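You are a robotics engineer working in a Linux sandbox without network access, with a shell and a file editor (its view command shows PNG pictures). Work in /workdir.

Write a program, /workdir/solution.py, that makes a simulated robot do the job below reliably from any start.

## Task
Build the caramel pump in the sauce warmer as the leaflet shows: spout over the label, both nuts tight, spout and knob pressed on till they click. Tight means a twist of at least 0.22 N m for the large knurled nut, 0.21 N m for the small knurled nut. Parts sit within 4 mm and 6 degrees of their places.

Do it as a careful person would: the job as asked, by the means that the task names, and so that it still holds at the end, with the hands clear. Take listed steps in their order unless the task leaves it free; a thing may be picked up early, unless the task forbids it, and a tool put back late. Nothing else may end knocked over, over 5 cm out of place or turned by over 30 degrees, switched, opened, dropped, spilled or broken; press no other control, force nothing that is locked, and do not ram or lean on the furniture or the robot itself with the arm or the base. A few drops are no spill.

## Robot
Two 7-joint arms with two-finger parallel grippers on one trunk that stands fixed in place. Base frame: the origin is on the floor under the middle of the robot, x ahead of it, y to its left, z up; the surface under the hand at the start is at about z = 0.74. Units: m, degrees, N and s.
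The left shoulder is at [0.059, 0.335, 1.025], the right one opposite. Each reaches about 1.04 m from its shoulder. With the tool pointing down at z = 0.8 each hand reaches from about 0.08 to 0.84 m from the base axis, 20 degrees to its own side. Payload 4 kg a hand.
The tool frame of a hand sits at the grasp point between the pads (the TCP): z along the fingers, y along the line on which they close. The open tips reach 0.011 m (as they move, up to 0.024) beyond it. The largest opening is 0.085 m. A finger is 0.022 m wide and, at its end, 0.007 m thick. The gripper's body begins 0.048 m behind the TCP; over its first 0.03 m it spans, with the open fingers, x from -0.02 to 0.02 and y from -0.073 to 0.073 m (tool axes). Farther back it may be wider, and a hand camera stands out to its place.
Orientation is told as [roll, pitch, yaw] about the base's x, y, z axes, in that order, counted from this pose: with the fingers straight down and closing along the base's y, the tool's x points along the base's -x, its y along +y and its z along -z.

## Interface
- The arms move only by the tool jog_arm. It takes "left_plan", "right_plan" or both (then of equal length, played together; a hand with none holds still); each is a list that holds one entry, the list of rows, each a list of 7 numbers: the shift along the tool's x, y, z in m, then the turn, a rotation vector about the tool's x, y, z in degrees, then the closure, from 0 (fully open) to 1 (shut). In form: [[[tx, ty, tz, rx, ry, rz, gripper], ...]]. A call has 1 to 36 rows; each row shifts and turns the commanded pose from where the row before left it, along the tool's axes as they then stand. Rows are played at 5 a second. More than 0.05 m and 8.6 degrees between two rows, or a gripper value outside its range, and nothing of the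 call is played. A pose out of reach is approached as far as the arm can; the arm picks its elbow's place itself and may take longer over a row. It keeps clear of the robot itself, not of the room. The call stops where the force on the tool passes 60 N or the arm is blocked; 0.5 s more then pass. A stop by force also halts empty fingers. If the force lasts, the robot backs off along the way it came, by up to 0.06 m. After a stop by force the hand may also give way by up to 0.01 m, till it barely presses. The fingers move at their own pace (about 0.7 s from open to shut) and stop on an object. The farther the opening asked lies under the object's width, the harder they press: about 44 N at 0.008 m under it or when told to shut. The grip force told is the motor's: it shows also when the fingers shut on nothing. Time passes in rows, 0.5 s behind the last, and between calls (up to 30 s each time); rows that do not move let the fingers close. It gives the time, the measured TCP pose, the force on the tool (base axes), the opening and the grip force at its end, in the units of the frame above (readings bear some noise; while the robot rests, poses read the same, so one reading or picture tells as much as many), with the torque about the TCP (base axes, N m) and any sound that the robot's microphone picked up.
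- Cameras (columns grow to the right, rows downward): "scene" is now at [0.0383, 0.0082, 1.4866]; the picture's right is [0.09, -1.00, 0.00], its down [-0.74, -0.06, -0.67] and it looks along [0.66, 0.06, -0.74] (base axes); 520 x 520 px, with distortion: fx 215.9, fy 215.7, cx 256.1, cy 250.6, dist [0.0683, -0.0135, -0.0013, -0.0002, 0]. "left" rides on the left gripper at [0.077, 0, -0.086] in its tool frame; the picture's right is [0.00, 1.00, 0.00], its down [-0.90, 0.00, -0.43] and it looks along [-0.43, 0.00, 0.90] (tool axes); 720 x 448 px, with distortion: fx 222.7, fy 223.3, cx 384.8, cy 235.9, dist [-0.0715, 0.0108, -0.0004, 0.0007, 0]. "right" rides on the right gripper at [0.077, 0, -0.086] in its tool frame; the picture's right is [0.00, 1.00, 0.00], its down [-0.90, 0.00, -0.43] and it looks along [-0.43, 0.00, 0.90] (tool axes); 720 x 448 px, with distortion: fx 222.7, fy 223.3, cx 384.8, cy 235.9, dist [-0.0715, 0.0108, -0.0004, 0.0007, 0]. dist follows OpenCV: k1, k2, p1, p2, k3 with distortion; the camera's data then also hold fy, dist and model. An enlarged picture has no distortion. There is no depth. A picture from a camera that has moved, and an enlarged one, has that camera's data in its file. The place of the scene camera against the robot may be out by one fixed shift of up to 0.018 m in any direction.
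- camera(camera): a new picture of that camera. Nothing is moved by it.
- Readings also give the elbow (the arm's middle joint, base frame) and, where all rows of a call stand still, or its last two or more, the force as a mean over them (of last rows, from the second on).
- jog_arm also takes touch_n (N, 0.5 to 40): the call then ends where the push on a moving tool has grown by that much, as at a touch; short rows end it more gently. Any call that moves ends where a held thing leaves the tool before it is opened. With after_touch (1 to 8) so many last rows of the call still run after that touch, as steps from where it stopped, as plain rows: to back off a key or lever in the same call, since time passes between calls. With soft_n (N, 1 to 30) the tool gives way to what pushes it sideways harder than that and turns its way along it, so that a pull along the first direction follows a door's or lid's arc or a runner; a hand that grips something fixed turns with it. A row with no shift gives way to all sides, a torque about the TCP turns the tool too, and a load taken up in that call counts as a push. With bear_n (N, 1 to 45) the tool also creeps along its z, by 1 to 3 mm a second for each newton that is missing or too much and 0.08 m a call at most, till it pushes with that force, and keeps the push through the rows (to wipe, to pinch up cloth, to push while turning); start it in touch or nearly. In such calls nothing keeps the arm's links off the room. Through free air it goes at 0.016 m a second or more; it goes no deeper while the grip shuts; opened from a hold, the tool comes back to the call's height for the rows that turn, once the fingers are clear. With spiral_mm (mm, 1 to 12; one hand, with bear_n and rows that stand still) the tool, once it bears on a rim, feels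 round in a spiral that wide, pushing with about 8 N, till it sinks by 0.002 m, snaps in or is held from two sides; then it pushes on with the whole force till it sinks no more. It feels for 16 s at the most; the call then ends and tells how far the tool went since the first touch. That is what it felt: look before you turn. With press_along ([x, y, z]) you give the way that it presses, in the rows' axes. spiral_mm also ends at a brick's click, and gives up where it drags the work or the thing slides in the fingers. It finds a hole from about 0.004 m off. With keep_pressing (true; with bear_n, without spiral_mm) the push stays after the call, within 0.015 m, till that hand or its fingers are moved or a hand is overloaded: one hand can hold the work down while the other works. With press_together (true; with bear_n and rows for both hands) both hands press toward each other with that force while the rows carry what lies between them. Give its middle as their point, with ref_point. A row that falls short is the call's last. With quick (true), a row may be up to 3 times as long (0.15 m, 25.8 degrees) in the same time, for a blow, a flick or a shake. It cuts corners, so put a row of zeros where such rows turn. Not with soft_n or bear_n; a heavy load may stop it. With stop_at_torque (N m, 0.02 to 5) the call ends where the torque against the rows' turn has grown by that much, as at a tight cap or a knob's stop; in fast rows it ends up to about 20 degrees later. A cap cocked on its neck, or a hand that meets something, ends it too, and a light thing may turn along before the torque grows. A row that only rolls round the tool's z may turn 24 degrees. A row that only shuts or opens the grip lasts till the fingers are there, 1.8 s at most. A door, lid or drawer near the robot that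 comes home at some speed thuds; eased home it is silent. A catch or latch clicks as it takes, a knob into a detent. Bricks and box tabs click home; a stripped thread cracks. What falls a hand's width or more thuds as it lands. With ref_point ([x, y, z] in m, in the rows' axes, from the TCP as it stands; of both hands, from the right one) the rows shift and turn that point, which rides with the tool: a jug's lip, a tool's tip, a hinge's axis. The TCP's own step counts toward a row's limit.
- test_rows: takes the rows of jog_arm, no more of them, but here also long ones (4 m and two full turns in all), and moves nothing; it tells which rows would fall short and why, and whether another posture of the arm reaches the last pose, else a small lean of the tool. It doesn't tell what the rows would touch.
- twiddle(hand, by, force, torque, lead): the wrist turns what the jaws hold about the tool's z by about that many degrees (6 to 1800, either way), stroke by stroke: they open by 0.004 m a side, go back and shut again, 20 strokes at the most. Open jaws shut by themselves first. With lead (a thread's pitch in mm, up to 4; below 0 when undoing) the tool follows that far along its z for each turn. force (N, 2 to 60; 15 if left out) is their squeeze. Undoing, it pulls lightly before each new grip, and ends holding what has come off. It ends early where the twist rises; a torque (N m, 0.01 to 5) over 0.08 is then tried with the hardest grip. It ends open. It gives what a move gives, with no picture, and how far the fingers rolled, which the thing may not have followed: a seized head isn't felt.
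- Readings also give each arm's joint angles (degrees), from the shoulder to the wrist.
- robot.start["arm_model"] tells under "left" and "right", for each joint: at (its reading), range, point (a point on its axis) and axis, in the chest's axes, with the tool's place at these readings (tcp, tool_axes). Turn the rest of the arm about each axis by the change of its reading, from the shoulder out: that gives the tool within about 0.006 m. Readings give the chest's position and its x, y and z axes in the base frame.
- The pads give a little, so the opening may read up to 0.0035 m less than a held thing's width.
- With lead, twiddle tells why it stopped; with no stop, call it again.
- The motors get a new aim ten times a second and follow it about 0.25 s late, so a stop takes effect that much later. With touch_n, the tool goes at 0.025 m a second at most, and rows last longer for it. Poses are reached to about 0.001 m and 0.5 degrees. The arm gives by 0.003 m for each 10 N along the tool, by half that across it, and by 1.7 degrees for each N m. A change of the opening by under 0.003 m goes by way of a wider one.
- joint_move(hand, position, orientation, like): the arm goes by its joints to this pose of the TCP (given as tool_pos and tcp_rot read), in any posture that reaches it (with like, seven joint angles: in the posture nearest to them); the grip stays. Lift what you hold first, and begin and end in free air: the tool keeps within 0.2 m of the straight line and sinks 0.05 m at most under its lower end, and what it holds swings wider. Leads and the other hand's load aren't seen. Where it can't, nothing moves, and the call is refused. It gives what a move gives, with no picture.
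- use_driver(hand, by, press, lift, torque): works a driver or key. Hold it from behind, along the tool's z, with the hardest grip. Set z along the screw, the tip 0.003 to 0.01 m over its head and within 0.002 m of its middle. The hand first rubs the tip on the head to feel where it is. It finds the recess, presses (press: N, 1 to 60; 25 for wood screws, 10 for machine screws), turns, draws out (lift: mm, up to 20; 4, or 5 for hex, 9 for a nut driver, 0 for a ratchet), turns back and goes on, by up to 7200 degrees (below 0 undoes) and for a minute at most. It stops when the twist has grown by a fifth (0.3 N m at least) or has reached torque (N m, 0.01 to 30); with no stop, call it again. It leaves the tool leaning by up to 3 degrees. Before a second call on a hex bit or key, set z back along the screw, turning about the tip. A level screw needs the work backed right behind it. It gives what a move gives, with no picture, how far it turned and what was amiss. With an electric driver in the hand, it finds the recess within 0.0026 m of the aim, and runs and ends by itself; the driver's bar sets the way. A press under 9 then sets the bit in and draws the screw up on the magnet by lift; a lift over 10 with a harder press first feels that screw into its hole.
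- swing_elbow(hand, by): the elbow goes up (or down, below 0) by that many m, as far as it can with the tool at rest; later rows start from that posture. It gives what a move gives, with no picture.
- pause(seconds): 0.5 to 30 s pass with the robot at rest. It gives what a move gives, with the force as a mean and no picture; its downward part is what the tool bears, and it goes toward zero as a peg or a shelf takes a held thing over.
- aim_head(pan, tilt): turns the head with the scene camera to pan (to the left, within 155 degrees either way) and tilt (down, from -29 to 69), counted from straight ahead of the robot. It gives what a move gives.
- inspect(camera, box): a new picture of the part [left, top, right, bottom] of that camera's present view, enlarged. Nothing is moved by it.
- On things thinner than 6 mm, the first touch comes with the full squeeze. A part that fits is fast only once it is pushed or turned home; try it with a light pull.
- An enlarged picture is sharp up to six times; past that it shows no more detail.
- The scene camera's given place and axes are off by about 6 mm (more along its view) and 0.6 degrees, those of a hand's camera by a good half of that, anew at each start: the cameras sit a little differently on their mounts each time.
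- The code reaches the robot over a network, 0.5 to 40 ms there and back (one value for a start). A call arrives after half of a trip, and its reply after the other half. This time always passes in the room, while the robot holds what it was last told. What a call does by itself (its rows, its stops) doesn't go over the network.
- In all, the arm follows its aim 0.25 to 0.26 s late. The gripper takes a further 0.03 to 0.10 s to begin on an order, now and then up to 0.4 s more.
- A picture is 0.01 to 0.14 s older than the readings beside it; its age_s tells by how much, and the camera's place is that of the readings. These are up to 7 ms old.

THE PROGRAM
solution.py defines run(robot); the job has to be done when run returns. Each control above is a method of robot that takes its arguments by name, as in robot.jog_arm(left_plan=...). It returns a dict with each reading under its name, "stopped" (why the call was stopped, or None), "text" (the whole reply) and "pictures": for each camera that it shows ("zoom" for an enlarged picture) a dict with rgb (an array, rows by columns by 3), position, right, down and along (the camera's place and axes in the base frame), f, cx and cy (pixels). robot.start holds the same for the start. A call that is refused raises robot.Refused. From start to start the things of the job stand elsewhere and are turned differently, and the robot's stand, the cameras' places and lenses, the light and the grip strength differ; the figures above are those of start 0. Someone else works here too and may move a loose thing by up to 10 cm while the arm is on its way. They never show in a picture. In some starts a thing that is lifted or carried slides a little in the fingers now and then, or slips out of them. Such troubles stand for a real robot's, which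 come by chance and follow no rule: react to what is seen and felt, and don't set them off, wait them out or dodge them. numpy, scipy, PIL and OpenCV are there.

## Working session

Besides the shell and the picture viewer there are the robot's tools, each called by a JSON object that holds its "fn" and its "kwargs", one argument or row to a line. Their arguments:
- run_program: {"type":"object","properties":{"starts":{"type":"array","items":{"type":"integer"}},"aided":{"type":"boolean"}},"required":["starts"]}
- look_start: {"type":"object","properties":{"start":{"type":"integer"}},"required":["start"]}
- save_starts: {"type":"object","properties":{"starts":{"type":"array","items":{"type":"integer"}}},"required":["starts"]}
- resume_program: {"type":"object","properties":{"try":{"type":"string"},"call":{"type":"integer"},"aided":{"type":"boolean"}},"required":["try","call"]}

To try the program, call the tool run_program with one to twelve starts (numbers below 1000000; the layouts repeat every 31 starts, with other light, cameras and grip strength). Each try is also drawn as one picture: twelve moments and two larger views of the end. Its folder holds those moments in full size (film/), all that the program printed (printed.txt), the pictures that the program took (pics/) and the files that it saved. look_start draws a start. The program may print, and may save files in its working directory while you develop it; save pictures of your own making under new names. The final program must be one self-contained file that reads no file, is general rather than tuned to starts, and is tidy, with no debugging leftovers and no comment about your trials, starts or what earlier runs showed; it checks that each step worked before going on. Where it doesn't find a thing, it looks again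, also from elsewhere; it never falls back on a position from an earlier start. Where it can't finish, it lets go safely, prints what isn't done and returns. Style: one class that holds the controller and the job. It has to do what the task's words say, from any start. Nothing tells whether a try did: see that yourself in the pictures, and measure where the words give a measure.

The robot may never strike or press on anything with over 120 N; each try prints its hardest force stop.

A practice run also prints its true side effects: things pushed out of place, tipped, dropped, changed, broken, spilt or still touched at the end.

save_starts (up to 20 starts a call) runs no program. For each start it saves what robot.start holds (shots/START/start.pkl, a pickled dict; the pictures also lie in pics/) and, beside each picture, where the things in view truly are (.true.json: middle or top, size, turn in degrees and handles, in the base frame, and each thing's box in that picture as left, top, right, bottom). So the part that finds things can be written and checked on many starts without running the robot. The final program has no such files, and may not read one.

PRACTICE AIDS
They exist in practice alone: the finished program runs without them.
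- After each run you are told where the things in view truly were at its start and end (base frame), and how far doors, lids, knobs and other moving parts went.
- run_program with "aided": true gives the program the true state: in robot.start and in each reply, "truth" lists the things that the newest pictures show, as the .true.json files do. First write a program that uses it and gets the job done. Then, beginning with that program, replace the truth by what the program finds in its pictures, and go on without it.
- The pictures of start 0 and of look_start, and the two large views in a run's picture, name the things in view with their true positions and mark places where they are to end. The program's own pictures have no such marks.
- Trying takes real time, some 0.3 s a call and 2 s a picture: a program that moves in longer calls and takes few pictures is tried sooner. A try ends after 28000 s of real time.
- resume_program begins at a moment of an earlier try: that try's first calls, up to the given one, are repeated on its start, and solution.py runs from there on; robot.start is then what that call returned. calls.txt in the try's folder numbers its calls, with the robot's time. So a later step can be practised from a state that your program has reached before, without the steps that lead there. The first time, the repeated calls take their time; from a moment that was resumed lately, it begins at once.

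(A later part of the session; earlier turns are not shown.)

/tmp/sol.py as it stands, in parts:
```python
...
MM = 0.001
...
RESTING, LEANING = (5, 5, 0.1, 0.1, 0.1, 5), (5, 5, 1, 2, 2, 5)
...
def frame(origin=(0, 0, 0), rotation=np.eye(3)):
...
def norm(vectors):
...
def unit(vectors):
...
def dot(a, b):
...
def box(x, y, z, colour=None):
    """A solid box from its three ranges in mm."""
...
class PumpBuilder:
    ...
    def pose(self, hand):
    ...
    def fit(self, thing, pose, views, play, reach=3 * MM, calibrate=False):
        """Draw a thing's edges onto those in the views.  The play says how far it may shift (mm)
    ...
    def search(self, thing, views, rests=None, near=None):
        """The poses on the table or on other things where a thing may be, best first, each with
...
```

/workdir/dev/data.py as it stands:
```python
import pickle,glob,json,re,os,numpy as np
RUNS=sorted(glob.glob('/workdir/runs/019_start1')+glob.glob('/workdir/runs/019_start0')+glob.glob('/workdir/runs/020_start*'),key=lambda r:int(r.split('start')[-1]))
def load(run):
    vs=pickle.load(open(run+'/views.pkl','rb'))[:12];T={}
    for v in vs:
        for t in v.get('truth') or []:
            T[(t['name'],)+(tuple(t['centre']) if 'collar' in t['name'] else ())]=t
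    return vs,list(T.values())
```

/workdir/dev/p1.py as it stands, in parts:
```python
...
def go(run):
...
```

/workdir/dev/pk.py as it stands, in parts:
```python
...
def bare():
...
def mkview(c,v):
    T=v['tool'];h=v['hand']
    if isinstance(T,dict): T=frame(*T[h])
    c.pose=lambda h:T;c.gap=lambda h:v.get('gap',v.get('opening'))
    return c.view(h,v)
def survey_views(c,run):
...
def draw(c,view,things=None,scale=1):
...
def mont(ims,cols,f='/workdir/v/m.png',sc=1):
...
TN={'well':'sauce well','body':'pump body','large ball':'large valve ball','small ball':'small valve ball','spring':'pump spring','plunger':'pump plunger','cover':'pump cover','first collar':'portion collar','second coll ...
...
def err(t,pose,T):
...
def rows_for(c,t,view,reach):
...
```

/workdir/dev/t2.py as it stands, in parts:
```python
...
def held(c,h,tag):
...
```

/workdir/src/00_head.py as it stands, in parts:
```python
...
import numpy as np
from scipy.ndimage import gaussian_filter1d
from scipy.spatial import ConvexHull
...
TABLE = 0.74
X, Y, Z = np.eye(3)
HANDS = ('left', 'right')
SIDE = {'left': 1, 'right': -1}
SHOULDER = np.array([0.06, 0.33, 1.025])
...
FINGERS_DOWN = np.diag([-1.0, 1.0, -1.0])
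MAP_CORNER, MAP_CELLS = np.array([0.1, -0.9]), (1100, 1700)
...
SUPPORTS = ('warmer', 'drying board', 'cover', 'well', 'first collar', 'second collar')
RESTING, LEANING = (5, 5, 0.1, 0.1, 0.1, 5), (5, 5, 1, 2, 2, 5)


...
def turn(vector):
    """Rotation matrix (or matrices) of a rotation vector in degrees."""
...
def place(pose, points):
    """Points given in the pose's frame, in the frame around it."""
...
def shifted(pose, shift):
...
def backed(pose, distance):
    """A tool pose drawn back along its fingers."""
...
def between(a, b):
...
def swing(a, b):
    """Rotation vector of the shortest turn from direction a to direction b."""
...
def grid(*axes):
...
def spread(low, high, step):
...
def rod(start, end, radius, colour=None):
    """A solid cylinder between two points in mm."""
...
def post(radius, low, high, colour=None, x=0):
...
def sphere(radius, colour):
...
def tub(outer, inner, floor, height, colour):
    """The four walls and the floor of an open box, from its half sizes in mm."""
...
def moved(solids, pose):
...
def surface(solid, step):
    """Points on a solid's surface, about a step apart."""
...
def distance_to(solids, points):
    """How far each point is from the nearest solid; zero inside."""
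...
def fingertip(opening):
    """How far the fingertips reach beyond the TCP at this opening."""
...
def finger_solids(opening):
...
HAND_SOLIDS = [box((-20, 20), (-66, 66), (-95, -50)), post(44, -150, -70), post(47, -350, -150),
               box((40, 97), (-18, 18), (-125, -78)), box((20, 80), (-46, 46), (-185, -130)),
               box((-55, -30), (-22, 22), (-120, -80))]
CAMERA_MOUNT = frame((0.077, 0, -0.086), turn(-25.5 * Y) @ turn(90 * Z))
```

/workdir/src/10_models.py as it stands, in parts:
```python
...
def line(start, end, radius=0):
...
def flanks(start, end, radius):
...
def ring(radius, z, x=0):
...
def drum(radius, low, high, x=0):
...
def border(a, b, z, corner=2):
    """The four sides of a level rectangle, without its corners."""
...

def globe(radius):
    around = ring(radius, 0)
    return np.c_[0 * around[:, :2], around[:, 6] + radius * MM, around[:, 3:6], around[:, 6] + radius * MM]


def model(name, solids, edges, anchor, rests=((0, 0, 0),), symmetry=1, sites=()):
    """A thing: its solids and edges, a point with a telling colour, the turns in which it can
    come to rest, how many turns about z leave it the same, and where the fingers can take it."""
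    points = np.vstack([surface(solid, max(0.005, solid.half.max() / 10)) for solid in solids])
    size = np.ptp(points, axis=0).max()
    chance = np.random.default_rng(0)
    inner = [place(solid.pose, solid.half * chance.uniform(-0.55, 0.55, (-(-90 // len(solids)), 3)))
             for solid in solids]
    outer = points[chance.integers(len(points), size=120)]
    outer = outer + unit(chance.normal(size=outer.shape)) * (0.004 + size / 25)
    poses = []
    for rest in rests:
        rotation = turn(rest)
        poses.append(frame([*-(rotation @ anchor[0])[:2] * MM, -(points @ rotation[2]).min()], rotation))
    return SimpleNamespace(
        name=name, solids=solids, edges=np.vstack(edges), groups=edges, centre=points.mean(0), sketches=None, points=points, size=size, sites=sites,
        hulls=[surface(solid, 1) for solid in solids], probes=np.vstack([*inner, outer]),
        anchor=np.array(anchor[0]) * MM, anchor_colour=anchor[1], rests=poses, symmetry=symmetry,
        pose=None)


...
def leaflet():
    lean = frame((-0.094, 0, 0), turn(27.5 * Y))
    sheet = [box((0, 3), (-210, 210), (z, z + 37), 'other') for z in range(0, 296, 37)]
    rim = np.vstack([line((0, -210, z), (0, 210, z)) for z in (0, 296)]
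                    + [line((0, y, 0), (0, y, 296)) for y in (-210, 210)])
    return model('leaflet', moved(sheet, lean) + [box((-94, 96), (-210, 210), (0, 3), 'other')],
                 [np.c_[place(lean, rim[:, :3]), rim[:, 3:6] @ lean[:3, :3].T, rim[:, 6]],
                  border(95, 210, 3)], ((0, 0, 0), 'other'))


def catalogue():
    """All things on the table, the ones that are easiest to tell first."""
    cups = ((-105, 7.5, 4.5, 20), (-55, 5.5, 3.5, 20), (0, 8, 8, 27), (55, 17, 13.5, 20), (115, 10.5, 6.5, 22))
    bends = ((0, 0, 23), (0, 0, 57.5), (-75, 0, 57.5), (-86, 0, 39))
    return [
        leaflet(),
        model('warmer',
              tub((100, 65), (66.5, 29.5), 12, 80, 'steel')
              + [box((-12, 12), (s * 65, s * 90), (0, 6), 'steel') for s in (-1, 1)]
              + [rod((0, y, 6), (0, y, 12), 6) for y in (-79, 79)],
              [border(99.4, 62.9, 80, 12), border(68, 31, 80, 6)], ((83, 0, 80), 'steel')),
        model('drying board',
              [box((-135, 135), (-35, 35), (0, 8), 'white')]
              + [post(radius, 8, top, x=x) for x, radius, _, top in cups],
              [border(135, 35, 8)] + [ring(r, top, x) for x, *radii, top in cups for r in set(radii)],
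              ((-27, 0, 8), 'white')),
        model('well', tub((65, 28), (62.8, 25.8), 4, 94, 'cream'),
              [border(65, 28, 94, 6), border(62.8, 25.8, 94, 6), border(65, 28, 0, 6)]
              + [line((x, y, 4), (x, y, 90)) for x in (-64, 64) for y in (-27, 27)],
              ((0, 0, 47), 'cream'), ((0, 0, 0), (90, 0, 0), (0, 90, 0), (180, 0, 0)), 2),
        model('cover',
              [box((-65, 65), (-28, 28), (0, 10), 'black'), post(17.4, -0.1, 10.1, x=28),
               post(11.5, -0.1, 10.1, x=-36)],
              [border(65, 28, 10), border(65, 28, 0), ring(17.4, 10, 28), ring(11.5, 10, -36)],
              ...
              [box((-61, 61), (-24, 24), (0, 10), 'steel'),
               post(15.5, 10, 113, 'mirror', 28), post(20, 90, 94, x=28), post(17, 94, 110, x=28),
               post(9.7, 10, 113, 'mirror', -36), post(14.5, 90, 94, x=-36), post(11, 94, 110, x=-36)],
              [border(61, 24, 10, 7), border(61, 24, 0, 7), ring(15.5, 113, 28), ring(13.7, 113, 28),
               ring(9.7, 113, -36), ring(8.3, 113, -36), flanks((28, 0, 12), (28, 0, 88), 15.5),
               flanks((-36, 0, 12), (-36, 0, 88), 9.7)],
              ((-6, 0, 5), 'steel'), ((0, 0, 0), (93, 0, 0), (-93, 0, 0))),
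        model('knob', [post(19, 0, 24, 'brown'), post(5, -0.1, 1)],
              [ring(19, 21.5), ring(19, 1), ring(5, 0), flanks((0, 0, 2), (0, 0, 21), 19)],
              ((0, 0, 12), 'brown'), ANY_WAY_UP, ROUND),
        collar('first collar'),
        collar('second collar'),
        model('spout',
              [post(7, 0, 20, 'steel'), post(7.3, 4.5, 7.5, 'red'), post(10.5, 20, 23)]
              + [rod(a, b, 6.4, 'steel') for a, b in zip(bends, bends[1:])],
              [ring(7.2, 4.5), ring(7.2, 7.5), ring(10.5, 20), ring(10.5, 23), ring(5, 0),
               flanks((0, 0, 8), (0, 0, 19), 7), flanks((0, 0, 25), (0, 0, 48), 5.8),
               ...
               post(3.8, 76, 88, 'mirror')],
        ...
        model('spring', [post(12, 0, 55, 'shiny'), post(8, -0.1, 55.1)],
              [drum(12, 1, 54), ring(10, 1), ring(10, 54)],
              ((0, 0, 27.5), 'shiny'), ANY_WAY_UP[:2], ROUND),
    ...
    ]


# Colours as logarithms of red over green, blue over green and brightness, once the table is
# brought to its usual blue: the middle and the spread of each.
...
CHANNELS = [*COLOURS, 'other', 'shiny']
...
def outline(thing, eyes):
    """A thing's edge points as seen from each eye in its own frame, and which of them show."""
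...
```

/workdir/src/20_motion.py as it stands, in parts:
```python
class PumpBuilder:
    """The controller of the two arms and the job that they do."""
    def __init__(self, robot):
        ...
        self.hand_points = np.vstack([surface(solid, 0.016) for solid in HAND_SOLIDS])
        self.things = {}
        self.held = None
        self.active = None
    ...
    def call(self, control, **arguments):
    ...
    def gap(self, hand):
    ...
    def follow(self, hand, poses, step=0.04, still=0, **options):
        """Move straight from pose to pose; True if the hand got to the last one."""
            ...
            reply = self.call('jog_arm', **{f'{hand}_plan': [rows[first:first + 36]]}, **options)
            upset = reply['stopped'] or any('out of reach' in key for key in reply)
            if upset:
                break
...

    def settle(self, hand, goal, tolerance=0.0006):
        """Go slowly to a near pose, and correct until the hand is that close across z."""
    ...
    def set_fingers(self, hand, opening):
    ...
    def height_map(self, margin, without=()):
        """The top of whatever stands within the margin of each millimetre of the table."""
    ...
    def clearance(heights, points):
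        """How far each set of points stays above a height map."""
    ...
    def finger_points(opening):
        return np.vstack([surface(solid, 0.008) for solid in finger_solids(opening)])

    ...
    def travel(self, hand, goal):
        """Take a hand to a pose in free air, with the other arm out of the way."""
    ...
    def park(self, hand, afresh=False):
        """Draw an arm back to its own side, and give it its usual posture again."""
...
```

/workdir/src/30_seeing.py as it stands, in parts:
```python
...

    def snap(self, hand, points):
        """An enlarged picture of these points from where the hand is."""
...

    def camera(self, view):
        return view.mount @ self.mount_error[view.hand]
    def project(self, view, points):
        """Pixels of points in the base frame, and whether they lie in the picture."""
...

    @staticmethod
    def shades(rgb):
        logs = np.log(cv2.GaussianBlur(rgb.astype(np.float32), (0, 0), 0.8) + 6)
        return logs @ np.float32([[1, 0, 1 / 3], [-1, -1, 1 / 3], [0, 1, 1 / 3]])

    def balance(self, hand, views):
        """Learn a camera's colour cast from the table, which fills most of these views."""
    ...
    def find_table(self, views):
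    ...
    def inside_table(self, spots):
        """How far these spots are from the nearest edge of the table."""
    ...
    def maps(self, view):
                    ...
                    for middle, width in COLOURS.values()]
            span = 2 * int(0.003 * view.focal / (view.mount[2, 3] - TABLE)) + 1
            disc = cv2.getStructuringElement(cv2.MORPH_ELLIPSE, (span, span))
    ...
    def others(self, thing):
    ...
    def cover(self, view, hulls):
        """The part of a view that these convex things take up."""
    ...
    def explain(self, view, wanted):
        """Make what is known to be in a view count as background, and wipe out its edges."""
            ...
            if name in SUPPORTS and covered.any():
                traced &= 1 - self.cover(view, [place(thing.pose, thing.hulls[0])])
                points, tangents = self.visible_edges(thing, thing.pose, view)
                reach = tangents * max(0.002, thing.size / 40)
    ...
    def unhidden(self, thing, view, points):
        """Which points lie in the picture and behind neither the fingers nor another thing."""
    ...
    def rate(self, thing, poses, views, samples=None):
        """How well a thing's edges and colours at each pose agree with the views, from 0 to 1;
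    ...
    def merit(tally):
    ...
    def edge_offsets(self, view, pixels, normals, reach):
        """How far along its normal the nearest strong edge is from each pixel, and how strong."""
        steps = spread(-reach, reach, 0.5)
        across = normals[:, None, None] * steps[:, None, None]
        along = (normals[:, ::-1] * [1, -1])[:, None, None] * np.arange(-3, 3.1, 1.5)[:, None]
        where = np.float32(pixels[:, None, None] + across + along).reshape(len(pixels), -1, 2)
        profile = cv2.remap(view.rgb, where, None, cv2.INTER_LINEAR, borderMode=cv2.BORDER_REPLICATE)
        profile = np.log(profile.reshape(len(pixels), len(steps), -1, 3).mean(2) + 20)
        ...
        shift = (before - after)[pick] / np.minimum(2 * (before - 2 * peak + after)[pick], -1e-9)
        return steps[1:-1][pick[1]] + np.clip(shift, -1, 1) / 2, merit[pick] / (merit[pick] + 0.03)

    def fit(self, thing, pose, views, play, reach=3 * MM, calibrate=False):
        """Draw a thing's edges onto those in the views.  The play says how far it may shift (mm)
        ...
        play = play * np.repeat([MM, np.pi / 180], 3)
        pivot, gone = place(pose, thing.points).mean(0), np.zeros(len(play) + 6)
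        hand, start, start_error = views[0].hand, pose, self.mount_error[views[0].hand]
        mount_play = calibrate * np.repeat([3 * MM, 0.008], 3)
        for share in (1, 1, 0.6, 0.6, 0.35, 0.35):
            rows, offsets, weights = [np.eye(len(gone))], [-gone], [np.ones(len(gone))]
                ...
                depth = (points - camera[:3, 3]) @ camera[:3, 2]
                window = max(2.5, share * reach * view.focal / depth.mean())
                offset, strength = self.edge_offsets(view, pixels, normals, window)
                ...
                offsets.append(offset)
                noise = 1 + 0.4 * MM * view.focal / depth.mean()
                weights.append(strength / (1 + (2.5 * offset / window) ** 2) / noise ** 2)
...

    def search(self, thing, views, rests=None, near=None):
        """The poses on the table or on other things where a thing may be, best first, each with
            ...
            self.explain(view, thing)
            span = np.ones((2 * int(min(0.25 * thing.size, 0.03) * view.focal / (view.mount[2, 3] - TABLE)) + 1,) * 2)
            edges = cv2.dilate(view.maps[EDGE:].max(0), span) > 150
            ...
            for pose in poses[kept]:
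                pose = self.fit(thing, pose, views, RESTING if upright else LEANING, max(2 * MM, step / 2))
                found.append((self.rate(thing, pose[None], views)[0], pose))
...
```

```bash
cd /workdir/dev; cat > p3.py <<'E'
from pk import *
names=sys.argv[1].split(',');reach=float(sys.argv[2]);data=[]
for run in RUNS:
    c=bare();views,T=survey_views(c,run)
    for v in views: v.maps=None
    for n,p in pickle.load(open(run+'/poses.pkl','rb')).items(): c.things[n].pose=p
    data.append((c,views,T))
def outward(g):
    T=g[:,3:6];P=g[:,:3]-g[:,:3].mean(0);o=unit(np.cross(T,Z));return o*np.sign(dot(o,P))[:,None]
for n in names:
    t0=data[0][0].things[n];G=[g.copy() for g in t0.groups];tot=np.zeros((len(G),5));gid=np.concatenate([[i]*len(g) for i,g in enumerate(G)])
    O=[outward(g) for g in G]
    for it in range(5):
        A=[[np.eye(5)*.3/MM] for g in G];b=[[-tot[i]*.3/MM] for i in range(len(G))];E=np.vstack(G);OO=np.vstack(O);es=[];tl=[]
        for c,views,T in data:
            t=c.things[n];t.edges=E
            if t.pose is None: continue
            e=err(t,t.pose,T)
            if e is not None and norm(e)>25: continue
            up=abs(t.pose[2,2])>.99
            t.pose=c.fit(t,t.pose,views,RESTING if up else LEANING,reach*MM)
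            tr=[x for x in T if x['name']==TN.get(n)]
            if tr: es.append(t.pose[:3,:3].T@(min((np.array(x['centre']) for x in tr),key=lambda p:norm(p-t.pose[:3,3]))-t.pose[:3,3])*1e3);tl.append(t.pose[2,:3])
            for v in views:
                r=rows_for(c,t,v,reach*MM)
                if r is None: continue
                pl=r.push@t.pose[:3,:3];o=OO[r.idx].copy();fl=E[r.idx,6]>0;o[fl]=unit(r.L-E[r.idx,:3])[fl]
                for i in set(gid[r.idx]):
                    m=gid[r.idx]==i;w=np.sqrt(r.w[m]);g=G[i];isrect=len(np.unique(np.round(np.abs(g[:,3]),2)))==2
                    J=np.c_[pl[m],dot(pl[m],o[m]),0*w]
                    if isrect: J[:,4]=J[:,3]*(np.abs(o[m,1])>.5);J[:,3]*=np.abs(o[m,0])>.5
                    A[i].append(J*w[:,None]);b[i].append(r.off[m]*w)
        for i,g in enumerate(G):
            x=np.linalg.lstsq(np.vstack(A[i]),np.concatenate(b[i]),rcond=None)[0];tot[i]+=x;g[:,:3]+=x[:3]
            if g[0,6]>0: g[:,6]+=x[3]
            elif len(np.unique(np.round(np.abs(g[:,3]),2)))==2: g[:,:3]+=O[i]*[x[3],x[4],0]
            else: g[:,:3]+=O[i]*x[3]
    print(n,'truth centre in model',np.median(es,0) if es else '',np.std(es,0) if es else '','tilt',np.degrees(np.median(np.abs(tl),0)) if tl else '')
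    for i,g in enumerate(t0.groups): print('  ',i,(g[:,:3].mean(0)*1e3).round(1),'half',(np.ptp(g[:,:3],axis=0)*500).round(1),g[0,6]*1e3,'->',(tot[i]*1e3).round(1),sum(map(len,b[i])))
E
export OMP_NUM_THREADS=1; (python3 p3.py "leaflet,drying board" 6 >/tmp/a.txt & python3 p3.py "warmer,spout,spring,knob,large ball,small ball" 2 > /tmp/b.txt; wait); cat /tmp/a.txt /tmp/b.txt
```

```text
leaflet truth centre in model [  1.15   0.46 131.57] [0.73 8.44 0.17] tilt [ 0.25  0.22 57.29]
   0 [-25.7   0.  131.3] half [ 68.3 210.  131.3] 0.0 -> [-0.3  0.1  0.2  0.2 -0.5] 1234
   1 [ 0. -0.  3.] half [ 95. 210.   0.] 0.0 -> [ 1.6 -0.1 -0.8  1.3  0.4] 1027
drying board truth centre in model [ 4.59 -0.06 13.07] [0.19 0.18 0.28] tilt [ 0.24  0.08 57.3 ]
   0 [0. 0. 8.] half [135.  35.   0.] 0.0 -> [ 4.2 -0.2 -2.9  0.6  0.5] 2673
   1 [-105.    0.   20.] half [4.5 4.5 0. ] 0.0 -> [-0.6  0.1  2.   0.4  0. ] 383
   2 [-105.   -0.   20.] half [7.5 7.5 0. ] 0.0 -> [-0.6  0.1  2.  -2.6  0. ] 610
   3 [-55.   0.  20.] half [3.4 3.5 0. ] 0.0 -> [-0.6  0.1  2.3 -0.2  0. ] 285
   4 [-55.  -0.  20.] half [5.5 5.4 0. ] 0.0 -> [-0.6  0.1  2.4 -2.2  0. ] 463
   5 [-0. -0. 27.] half [8.  7.9 0. ] 0.0 -> [-0.7  0.2 -2.2 -0.   0. ] 674
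   6 [55.  0. 20.] half [17. 17.  0.] 0.0 -> [ 1.1 -0.7 -1.4 -3.   0. ] 1511
   7 [55. -0. 20.] half [13.5 13.5  0. ] 0.0 -> [-0.4  0.  -1.3 -0.6  0. ] 1496
   8 [115.   0.  22.] half [10.5 10.5  0. ] 0.0 -> [-0.4  0.1  3.8 -3.6  0. ] 1246
   9 [115.  -0.  22.] half [6.5 6.5 0. ] 0.0 -> [-0.4  0.1  3.8  0.4  0. ] 794
warmer truth centre in model   tilt 
   0 [ 0.  0. 80.] half [99.4 62.9  0. ] 0.0 -> [ 0.2  0.  -0.2  1.   0.1] 2223
   1 [ 0.  0. 80.] half [68. 31.  0.] 0.0 -> [ 0.   0.  -0.2 -0.1 -0.2] 2027
spout truth centre in model [-39.19  -0.66  33.91] [1.02 1.96 1.36] tilt [ 2.44 56.53  9.14]
   0 [-0.   0.   4.5] half [7.2 7.2 0. ] 0.0 -> [-0.6  2.   0.2 -2.6  0. ] 167
   1 [-0.   0.   7.5] half [7.2 7.2 0. ] 0.0 -> [-0.1 -0.5 -0.2  0.   0. ] 325
   2 [-0.  0. 20.] half [10.5 10.5  0. ] 0.0 -> [ 0.   0.9  0.1 -0.8  0. ] 604
   3 [-0.  0. 23.] half [10.5 10.5  0. ] 0.0 -> [-0.3  0.7  0.5 -0.8  0. ] 535
   4 [-0. -0.  0.] half [5. 5. 0.] 0.0 -> [-0.3 -0.1  0.6 -1.   0. ] 287
   5 [ 0.   0.  13.5] half [0.  0.  4.1] 7.0 -> [-0.1 -0.2  0.  -0.3  0. ] 202
   6 [ 0.   0.  36.5] half [ 0.   0.  10.2] 5.8 -> [-0.  -0.3 -0.  -0.   0. ] 484
   7 [-39.    0.   57.5] half [27.6  0.   0. ] 5.8 -> [-0.   1.4  0.  -0.5  0. ] 511
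   8 [-82.    0.   45.7] half [3.3 0.  5.6] 5.8 -> [ 0.2  0.  -0.1 -0.3  0. ] 378
spring truth centre in model [-0.47 -0.11 26.91] [0.97 0.9  0.49] tilt [ 0.04  0.02 57.3 ]
   0 [-0.  -0.  27.5] half [12.  12.  26.5] 0.0 -> [-0.2 -0.3 -0.2 -1.3  0. ] 1273
   1 [-0.  0.  1.] half [10. 10.  0.] 0.0 -> [0. 0. 0. 0. 0.] 5
   2 [-0.  0. 54.] half [10. 10.  0.] 0.0 -> [0. 0. 0. 0. 0.] 5
knob truth centre in model [ 0.05 -0.03 11.95] [0.26 0.29 0.05] tilt [ 0.01  0.02 57.3 ]
   0 [-0.  -0.  21.5] half [19. 19.  0.] 0.0 -> [ 0.1  0.1 -5.3 -0.2  0. ] 859
   1 [-0. -0.  1.] half [19. 19.  0.] 0.0 -> [-0.  -0.1 -0.1 -0.5  0. ] 818
   2 [-0. -0.  0.] half [5. 5. 0.] 0.0 -> [0. 0. 0. 0. 0.] 5
   3 [ 0.   0.  11.5] half [0.  0.  8.1] 19.0 -> [ 0.1  0.   0.  -0.4  0. ] 384
large ball truth centre in model [-0.03 -0.22  8.98] [0.31 0.43 0.05] tilt [ 0.   0.  57.3]
   0 [0. 0. 9.] half [0. 0. 0.] 9.000000000000002 -> [ 0.  -0.   0.5 -0.4  0. ] 767
small ball truth centre in model [0.66 0.08 6.  ] [1.61 1.73 0.04] tilt [ 0.   0.  57.3]
   0 [0.  0.  6.5] half [0. 0. 0.] 6.500000000000001 -> [-0.7 -0.5  0.1 -1.4  0. ] 69
```

```bash
cd /workdir; python3 - <<'E'
s=open('src/10_models.py').read()
s=s.replace("cups = ((-105, 7.5, 4.5, 20), (-55, 5.5, 3.5, 20), (0, 8, 8, 27), (55, 17, 13.5, 20), (115, 10.5, 6.5, 22))","cups = ((-110, 7.5, 4.9, 22), (-60, 6, 3.3, 22), (-5, 8, 8, 26), (50, 16.5, 13, 19), (110, 10, 6.9, 26))")
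s=s.replace("[border(135, 35, 8)]","[border(135.5, 35.5, 6.5)]").replace("((-27, 0, 8), 'white')","((-32, 0, 8), 'white')")
s=s.replace("ring(19, 21.5), ring(19, 1)","ring(19, 19), ring(18.7, 1)").replace("flanks((0, 0, 2), (0, 0, 21), 19)","flanks((0, 0, 2), (0, 0, 19), 18.8)")
s=s.replace("[drum(12, 1, 54), ring(10, 1), ring(10, 54)]","[drum(11.7, 0.5, 54.5), ring(9.7, 0.5), ring(9.7, 54.5)]")
s=s.replace("border(95, 210, 3)]","border(96, 210, 2.4)]").replace("box((-94, 96), (-210, 210), (0, 3)","box((-96, 96), (-210, 210), (0, 3)").replace("frame((-0.094, 0, 0)","frame((-0.0955, 0, 0)")
open('src/10_models.py','w').write(s)
E
cd dev; cat > p4.py <<'E'
from pk import *
ims=[]
for run in RUNS:
    if run.split('start')[-1] not in('35','19','45'): continue
    c=bare();views,T=survey_views(c,run);t=c.things['leaflet'];f=c.search(t,views)
    print([(round(r,2),(p[:2,3]*1e3).round().tolist()) for r,p in f],[x for x in T if x['name']=='leaflet'][0]['centre']);t.pose=f[0][1]
    ims+=[draw(c,views[i]) for i in (2,3,9,4)]
mont(ims,4,sc=.6)
E
python3 p4.py
```

```text
[(np.float64(0.92), [910.0, 123.0]), (np.float64(0.53), [921.0, 204.0]), (np.float64(0.5), [902.0, 63.0]), (np.float64(0.4), [930.0, 274.0]), (np.float64(0.13), [962.0, 171.0])] [0.911, 0.123, 0.873]
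[(np.float64(0.79), [818.0, 236.0]), (np.float64(0.5), [824.0, 280.0]), (np.float64(0.33), [911.0, 367.0]), (np.float64(0.17), [960.0, 248.0]), (np.float64(0.17), [897.0, 244.0])] [0.816, 0.236, 0.873]
[(np.float64(0.86), [833.0, 205.0]), (np.float64(0.47), [940.0, 314.0]), (np.float64(0.3), [968.0, 134.0]), (np.float64(0.28), [937.0, 214.0]), (np.float64(0.27), [880.0, 212.0])] [0.833, 0.205, 0.873]
```

View /workdir/v/m.png

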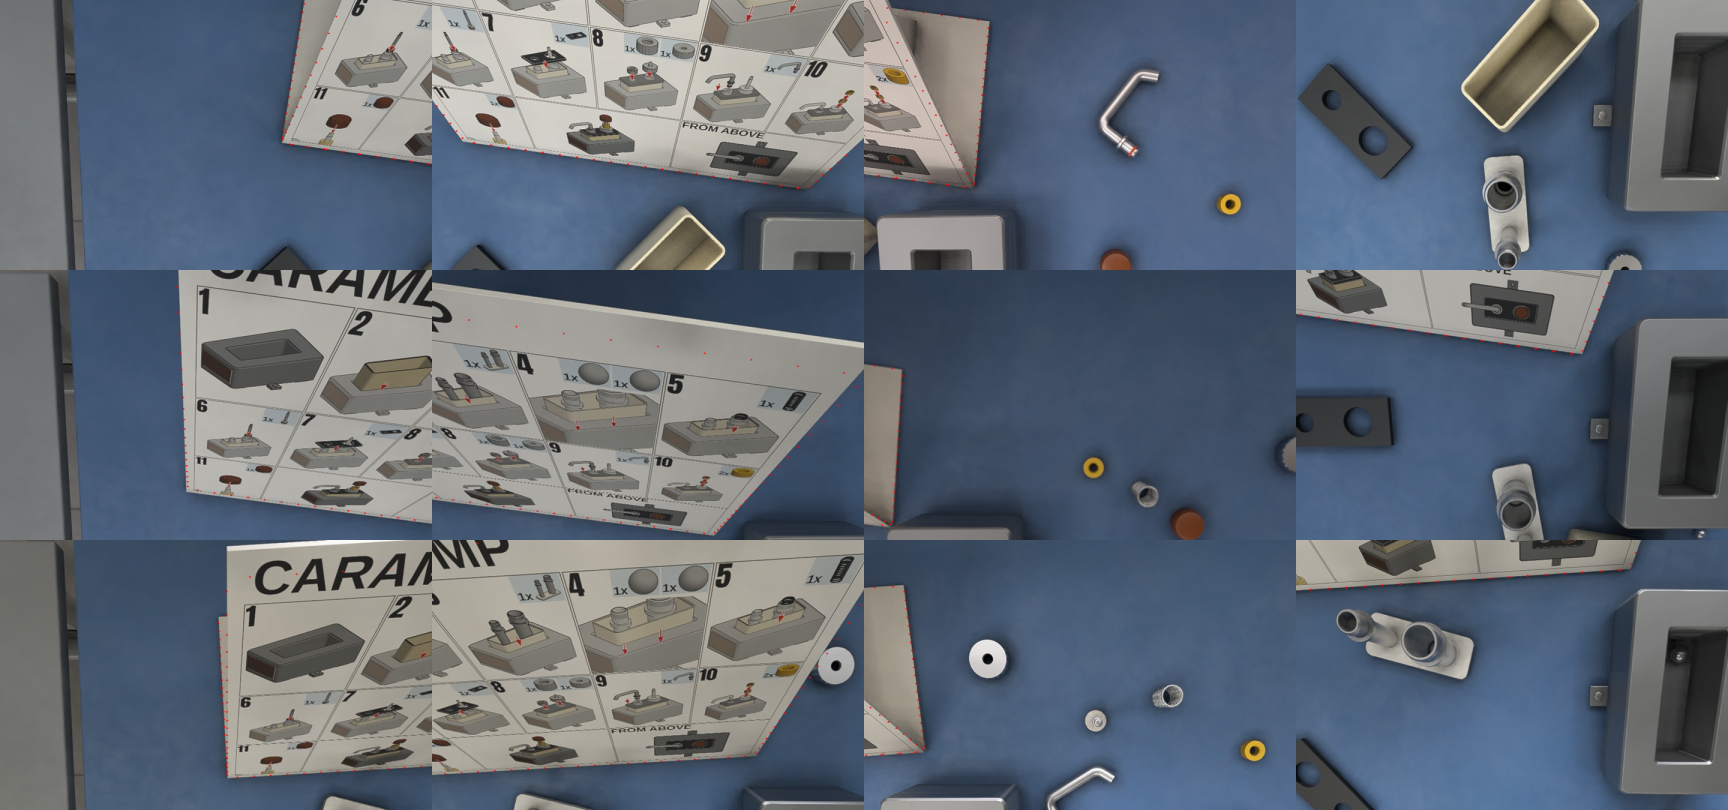

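```bash
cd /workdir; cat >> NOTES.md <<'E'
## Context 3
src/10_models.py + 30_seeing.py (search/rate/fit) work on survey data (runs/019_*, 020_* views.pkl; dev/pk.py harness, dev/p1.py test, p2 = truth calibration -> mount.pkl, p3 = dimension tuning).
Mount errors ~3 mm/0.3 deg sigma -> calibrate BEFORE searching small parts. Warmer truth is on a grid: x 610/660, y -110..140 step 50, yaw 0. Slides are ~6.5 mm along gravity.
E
python3 - <<'E'
s=open('src/10_models.py').read()
i=s.index("def model(");j=s.index("# Colours as")
s=s[:i]+'''def site(centre, width, depths, closing=Y, offsets=(0,), cost=0):
    """A place for the pads, in mm: how far the fingertips may pass it (best first), the line
    along which they close, and how far off their middle it may lie."""
    return SimpleNamespace(centre=np.array(centre) * MM, width=width * MM, depths=depths,
                           closing=closing, offsets=offsets, cost=cost)


def model(name, solids, edges, anchor, rests=((0, 0, 0),), symmetry=1, two_ended=False, sites=()):
    """A thing: its solids and edges, a point with a telling colour, the turns in which it can
    come to rest, how many turns about z leave it the same, and where the fingers can take it."""
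    points = np.vstack([surface(solid, max(0.005, solid.half.max() / 10)) for solid in solids])
    size, centre = np.ptp(points, axis=0).max(), (points.min(0) + points.max(0)) / 2
    chance = np.random.default_rng(0)
    inner = [place(solid.pose, solid.half * chance.uniform(-0.55, 0.55, (90 // len(solids), 3)))
             for solid in solids]
    outer = points[chance.integers(len(points), size=120)]
    outer = outer + unit(chance.normal(size=outer.shape)) * (0.004 + size / 25)
    rests = [frame([*-(rotation @ anchor[0])[:2] * MM, -(points @ rotation[2]).min()], rotation)
             for rotation in turn(rests)]
    turns = frame(rotation=turn(np.arange(symmetry)[:, None] * 360 / symmetry * Z))
    if two_ended:
        turns = np.vstack([turns, turns @ frame(2 * centre, turn(180 * Y))])
    return SimpleNamespace(
        name=name, solids=solids, edges=np.vstack(edges), groups=edges, points=points, size=size, centre=centre,
        hulls=[surface(solid, 1) for solid in solids], probes=np.vstack([*inner, outer]),
        anchor=np.array(anchor[0]) * MM, anchor_colour=anchor[1], rests=rests, symmetry=symmetry,
        turns=turns, sites=sites, sketches=None, pose=None, last_seen=None, leads=[])


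ROUND = 24
ANY_WAY_UP = ((0, 0, 0), (0, 90, 0), (0, 180, 0))
ASIDE = (0, -5, 5)


def nut(name, radius, bore, thread):
    return model(name, [post(radius, 0, 18, 'steel'), post(bore, 17, 18.1), post(thread, -0.1, 1)],
                 [ring(radius - 1, 18), ring(bore, 18), ring(radius - 1, 0), ring(thread, 0),
                  flanks((0, 0, 1), (0, 0, 17), radius)],
                 ((0, 0, 9), 'steel'), ANY_WAY_UP, ROUND,
                 sites=[site((0, 0, 9), 2 * radius - 1, (7, 5, 3, 1), offsets=ASIDE)])


def ball(name, radius):
    return model(name, [sphere(radius, 'shiny')], [globe(0.95 * radius, radius)],
                 ((0, 0, radius), 'shiny'), symmetry=ROUND,
                 sites=[site((0, 0, radius), 2 * radius, (radius - 2, 3.5, 2.5), offsets=ASIDE)])


def collar(name):
    return model(name, [post(12, 0, 12, 'yellow'), post(6.75, -0.1, 12.1)],
                 [drum(12, 0, 12), ring(6.75, 0), ring(6.75, 12)],
                 ((0, 0, 6), 'yellow'), ANY_WAY_UP[:2], ROUND, True,
                 [site((0, 0, 6), 24, (4, 2.5, 1), offsets=ASIDE)])


def leaflet():
    lean = frame((-0.0955, 0, 0), turn(28 * Y))
    sheet = [box((0, 3), (-210, 210), (z, z + 30), 'other') for z in range(0, 300, 30)]
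    rim = np.vstack([line((0, -210, z), (0, 210, z)) for z in (0, 300)]
                    + [line((0, y, 0), (0, y, 300)) for y in (-210, 210)])
    return model('leaflet', moved(sheet, lean) + [box((-96, 96), (-210, 210), (0, 3), 'other')],
                 [np.c_[place(lean, rim[:, :3]), rim[:, 3:6] @ lean[:3, :3].T, rim[:, 6]],
                  border(96, 210, 2.4)], ((0, 0, 0), 'other'))


def catalogue():
    """All things on the table, the ones that are easiest to tell first."""
    cups = ((-110, 7.5, 4.9, 22), (-60, 6, 3.3, 22), (-5, 8, 8, 26), (50, 16.5, 13, 19), (110, 10, 6.9, 26))
    bends = ((0, 0, 23), (0, 0, 57.5), (-75, 0, 57.5), (-86, 0, 39))
    return [
        leaflet(),
        model('warmer',
              tub((100, 65), (66.5, 29.5), 12, 80, 'steel')
              + [box((-12, 12), (s * 65, s * 90), (0, 6), 'steel') for s in (-1, 1)]
              + [rod((0, y, 6), (0, y, 12), 6) for y in (-79, 79)],
              [border(99.4, 62.9, 80, 12), border(68, 31, 80, 6)], ((83, 0, 80), 'steel')),
        model('drying board',
              [box((-135, 135), (-35, 35), (0, 8), 'white')]
              + [post(radius, 8, top, x=x) for x, radius, _, top in cups],
              [border(135.5, 35.5, 6.5)] + [ring(r, top, x) for x, *radii, top in cups for r in set(radii)],
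              ((-32, 0, 8), 'white')),
        model('well', tub((65, 28), (62.8, 25.8), 4, 94, 'cream'),
              [border(65, 28, 94, 6), border(62.8, 25.8, 94, 6), border(65, 28, 0, 6)]
              + [line((x, y, 4), (x, y, 90)) for x in (-64, 64) for y in (-27, 27)],
              ((0, 0, 47), 'cream'), ((0, 0, 0), (90, 0, 0), (0, 90, 0), (180, 0, 0)), 2,
              sites=[site((0, 0, 84), 56, (12, 8, 3)), site((0, 0, 12), 56, (8,), cost=1),
                     *(site((45, 0, z), 56, (10,), cost=3) for z in (15, 47, 80)),
                     site((63.9, 0, 86), 2.2, (10, 5), X, cost=6)]),
        model('cover',
              [box((-65, 65), (-28, 28), (0, 10), 'black'), post(17.4, -0.1, 10.1, x=28),
               post(11.5, -0.1, 10.1, x=-36)],
              [border(65, 28, 10), border(65, 28, 0), ring(17.4, 10, 28), ring(11.5, 10, -36)],
              ((-7, 0, 5), 'black'),
              sites=[site((x, 0, 5), 56, (3.5, 2, 0), cost=cost) for x, cost in ((-8, 0), (-14, 1), (4, 1))]),
        model('body',
              [box((-61, 61), (-24, 24), (0, 10), 'steel'),
               post(15.5, 10, 113, 'mirror', 28), post(20, 87, 91, x=28), post(17, 91, 110, x=28),
               post(9.7, 10, 113, 'mirror', -36), post(14.5, 87, 91, x=-36), post(11, 91, 110, x=-36)],
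              [border(61, 24, 10, 7), border(61, 24, 0, 7), ring(15.5, 113, 28), ring(13.7, 113, 28),
               ring(9.7, 113, -36), ring(8.3, 113, -36), flanks((28, 0, 12), (28, 0, 86), 15.5),
               flanks((-36, 0, 12), (-36, 0, 86), 9.7)],
              ((-6, 0, 5), 'steel'), ((0, 0, 0), (93, 0, 0), (-93, 0, 0)),
              sites=[site((28, 0, 104), 33.5, (8, 5, 2), X), site((28, 0, 55), 31, (10, 5), X, cost=2)]),
        model('knob', [post(19, 0, 24, 'brown'), post(5, -0.1, 1)],
              [ring(19, 19), ring(18.7, 1), ring(5, 0), flanks((0, 0, 2), (0, 0, 19), 18.8)],
              ((0, 0, 12), 'brown'), ANY_WAY_UP, ROUND,
              sites=[site((0, 0, 12), 37.5, (9, 6, 3), offsets=ASIDE)]),
        collar('first collar'),
        collar('second collar'),
        model('spout',
              [post(7, 0, 20, 'steel'), post(7.3, 4.5, 7.5, 'red'), post(10.5, 20, 23)]
              + [rod(a, b, 6.4, 'steel') for a, b in zip(bends, bends[1:])],
              [ring(7.2, 4.5), ring(7.2, 7.5), ring(10.5, 20), ring(10.5, 23), ring(5, 0),
               flanks((0, 0, 8), (0, 0, 19), 7), flanks((0, 0, 25), (0, 0, 48), 5.8),
               flanks((-10, 0, 57.5), (-68, 0, 57.5), 5.8), flanks((-78, 0, 52.5), bends[3], 5.8)],
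              ((0, 0, 6), 'red'), ((97, 0, 0), (-97, 0, 0)),
              sites=[site((x, 0, 57.5), 12.8, (5, 4, 3), turn(slope * X) @ Z, ASIDE, cost)
                     for x, cost in ((-26, 0), (-38, 2), (-52, 5)) for slope in (-7, 0, 7)]),
        model('plunger',
              [post(12.5, 0, 12, 'white'), post(12.7, 4, 8, 'red'), post(5, 12, 76, 'mirror'),
               post(3.8, 76, 88, 'mirror')],
              [drum(12.5, 0, 12), ring(12.6, 4), ring(12.6, 8), ring(3.8, 88),
               flanks((0, 0, 14), (0, 0, 75), 5), flanks((0, 0, 77), (0, 0, 87), 3.8)],
              ((0, 0, 6), 'steel'), ((0, 0, 0), (0, 96.5, 0)), ROUND,
              sites=[site((0, 0, 64), 10, (12, 6)), site((0, 0, 46), 10, (6, 2), offsets=ASIDE, cost=1),
                     site((0, 0, 6), 25, (4, 1), offsets=ASIDE, cost=2)]),
        nut('large nut', 22, 6.25, 17),
        nut('small nut', 15.5, 8.15, 11),
        model('spring', [post(12, 0, 55, 'shiny'), post(8, -0.1, 55.1)],
              [drum(11.7, 0.5, 54.5), ring(9.7, 0.5), ring(9.7, 54.5)],
              ((0, 0, 27.5), 'shiny'), ANY_WAY_UP[:2], ROUND, True,
              [site((0, 0, 44), 24, (9, 5, 2), offsets=ASIDE)]),
        ball('large ball', 9),
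        ball('small ball', 6.5),
    ]


def step(part, base, offset, entry, release, seat, pressed=False):
    return SimpleNamespace(part=part, base=base, offset=offset * MM, entry=TABLE + entry * MM,
                           release=TABLE + release * MM, seat=TABLE + seat * MM, pressed=pressed)


# The leaflet: each part, what it goes on and how far along that, and the heights of its foot
# over the table where it enters, where it is let go and where it ends.
STEPS = [step('well', 'warmer', 0, 80, 12, 12), step('body', 'well', 0, 106, 16, 16),
         step('small ball', 'body', -36, 129, 129, 25), step('large ball', 'body', 28, 129, 129, 26),
         step('spring', 'body', 28, 129, 101, 46), step('plunger', 'body', 28, 129, 101, 101),
         step('cover', 'body', 0, 129, 120, 107),
         step('small nut', 'body', -36, 129, 124, 124), step('large nut', 'body', 28, 129, 124, 124),
         step('spout', 'small nut', 0, 135, 115, 115, pressed=True),
         step('first collar', 'plunger', 0, 189, 172, 135),
         step('second collar', 'plunger', 0, 189, 172, 147),
         step('knob', 'plunger', 0, 189, 178, 178, pressed=True)]
OVER_THE_ROD = ('cover', 'large nut')
NUT_TIGHT, NUT_TORQUE, NUT_PITCH = TABLE + 117 * MM, 0.3, 2.4
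FINGER_ROOM = 8 * MM
TILTS = np.r_[-165:-60:15, -60:60:10, 60:181:15]


def grasps(thing):
    """All tool poses in a thing's frame that take it by a site without touching it elsewhere,
    with the width, the cost and the length of the straight approach of each."""
    found = []
    for spot in thing.sites:
        ahead = unit(np.cross(spot.closing, X if abs(spot.closing[0]) < 0.5 else Y))
        sides = (1,) if thing.symmetry == ROUND else (1, -1)
        side, tilt, rank, offset = grid(sides, TILTS, range(len(spot.depths)), spot.offsets).T
        closing = side[:, None] * spot.closing
        along = turn(tilt[:, None] * spot.closing) @ ahead
        axes = np.stack([np.cross(closing, along), closing, along], -1)
        short = fingertip(spot.width) - np.array(spot.depths)[rank] * MM
        poses = frame(spot.centre - along * short[:, None] + axes[..., 0] * offset[:, None] * MM, axes)
        points = place(np.linalg.inv(poses), thing.points)
        hand = finger_solids(spot.width + FINGER_ROOM) + HAND_SOLIDS
        clear = distance_to(hand, points).min(1) > 2.5 * MM
        clear &= distance_to(finger_solids(spot.width + 2 * MM), points).min(1) > 0
        nearest = np.where(norm(points[..., :2]) < 0.035, points[..., 2], 1).min(1)
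        approach = np.clip(fingertip(spot.width) - nearest + 0.012, 0.03, 0.07)
        cost = spot.cost + 0.5 * rank + 0.1 * np.abs(offset)
        found += [SimpleNamespace(pose=poses[i], width=spot.width, cost=cost[i], approach=approach[i],
                                  pad=spot.centre) for i in np.flatnonzero(clear)]
    return found


'''+s[j:]
s=s.replace('''def globe(radius):
    around = ring(radius, 0)
    return np.c_[0 * around[:, :2], around[:, 6] + radius * MM, around[:, 3:6], around[:, 6] + radius * MM]''','''def globe(radius, z):
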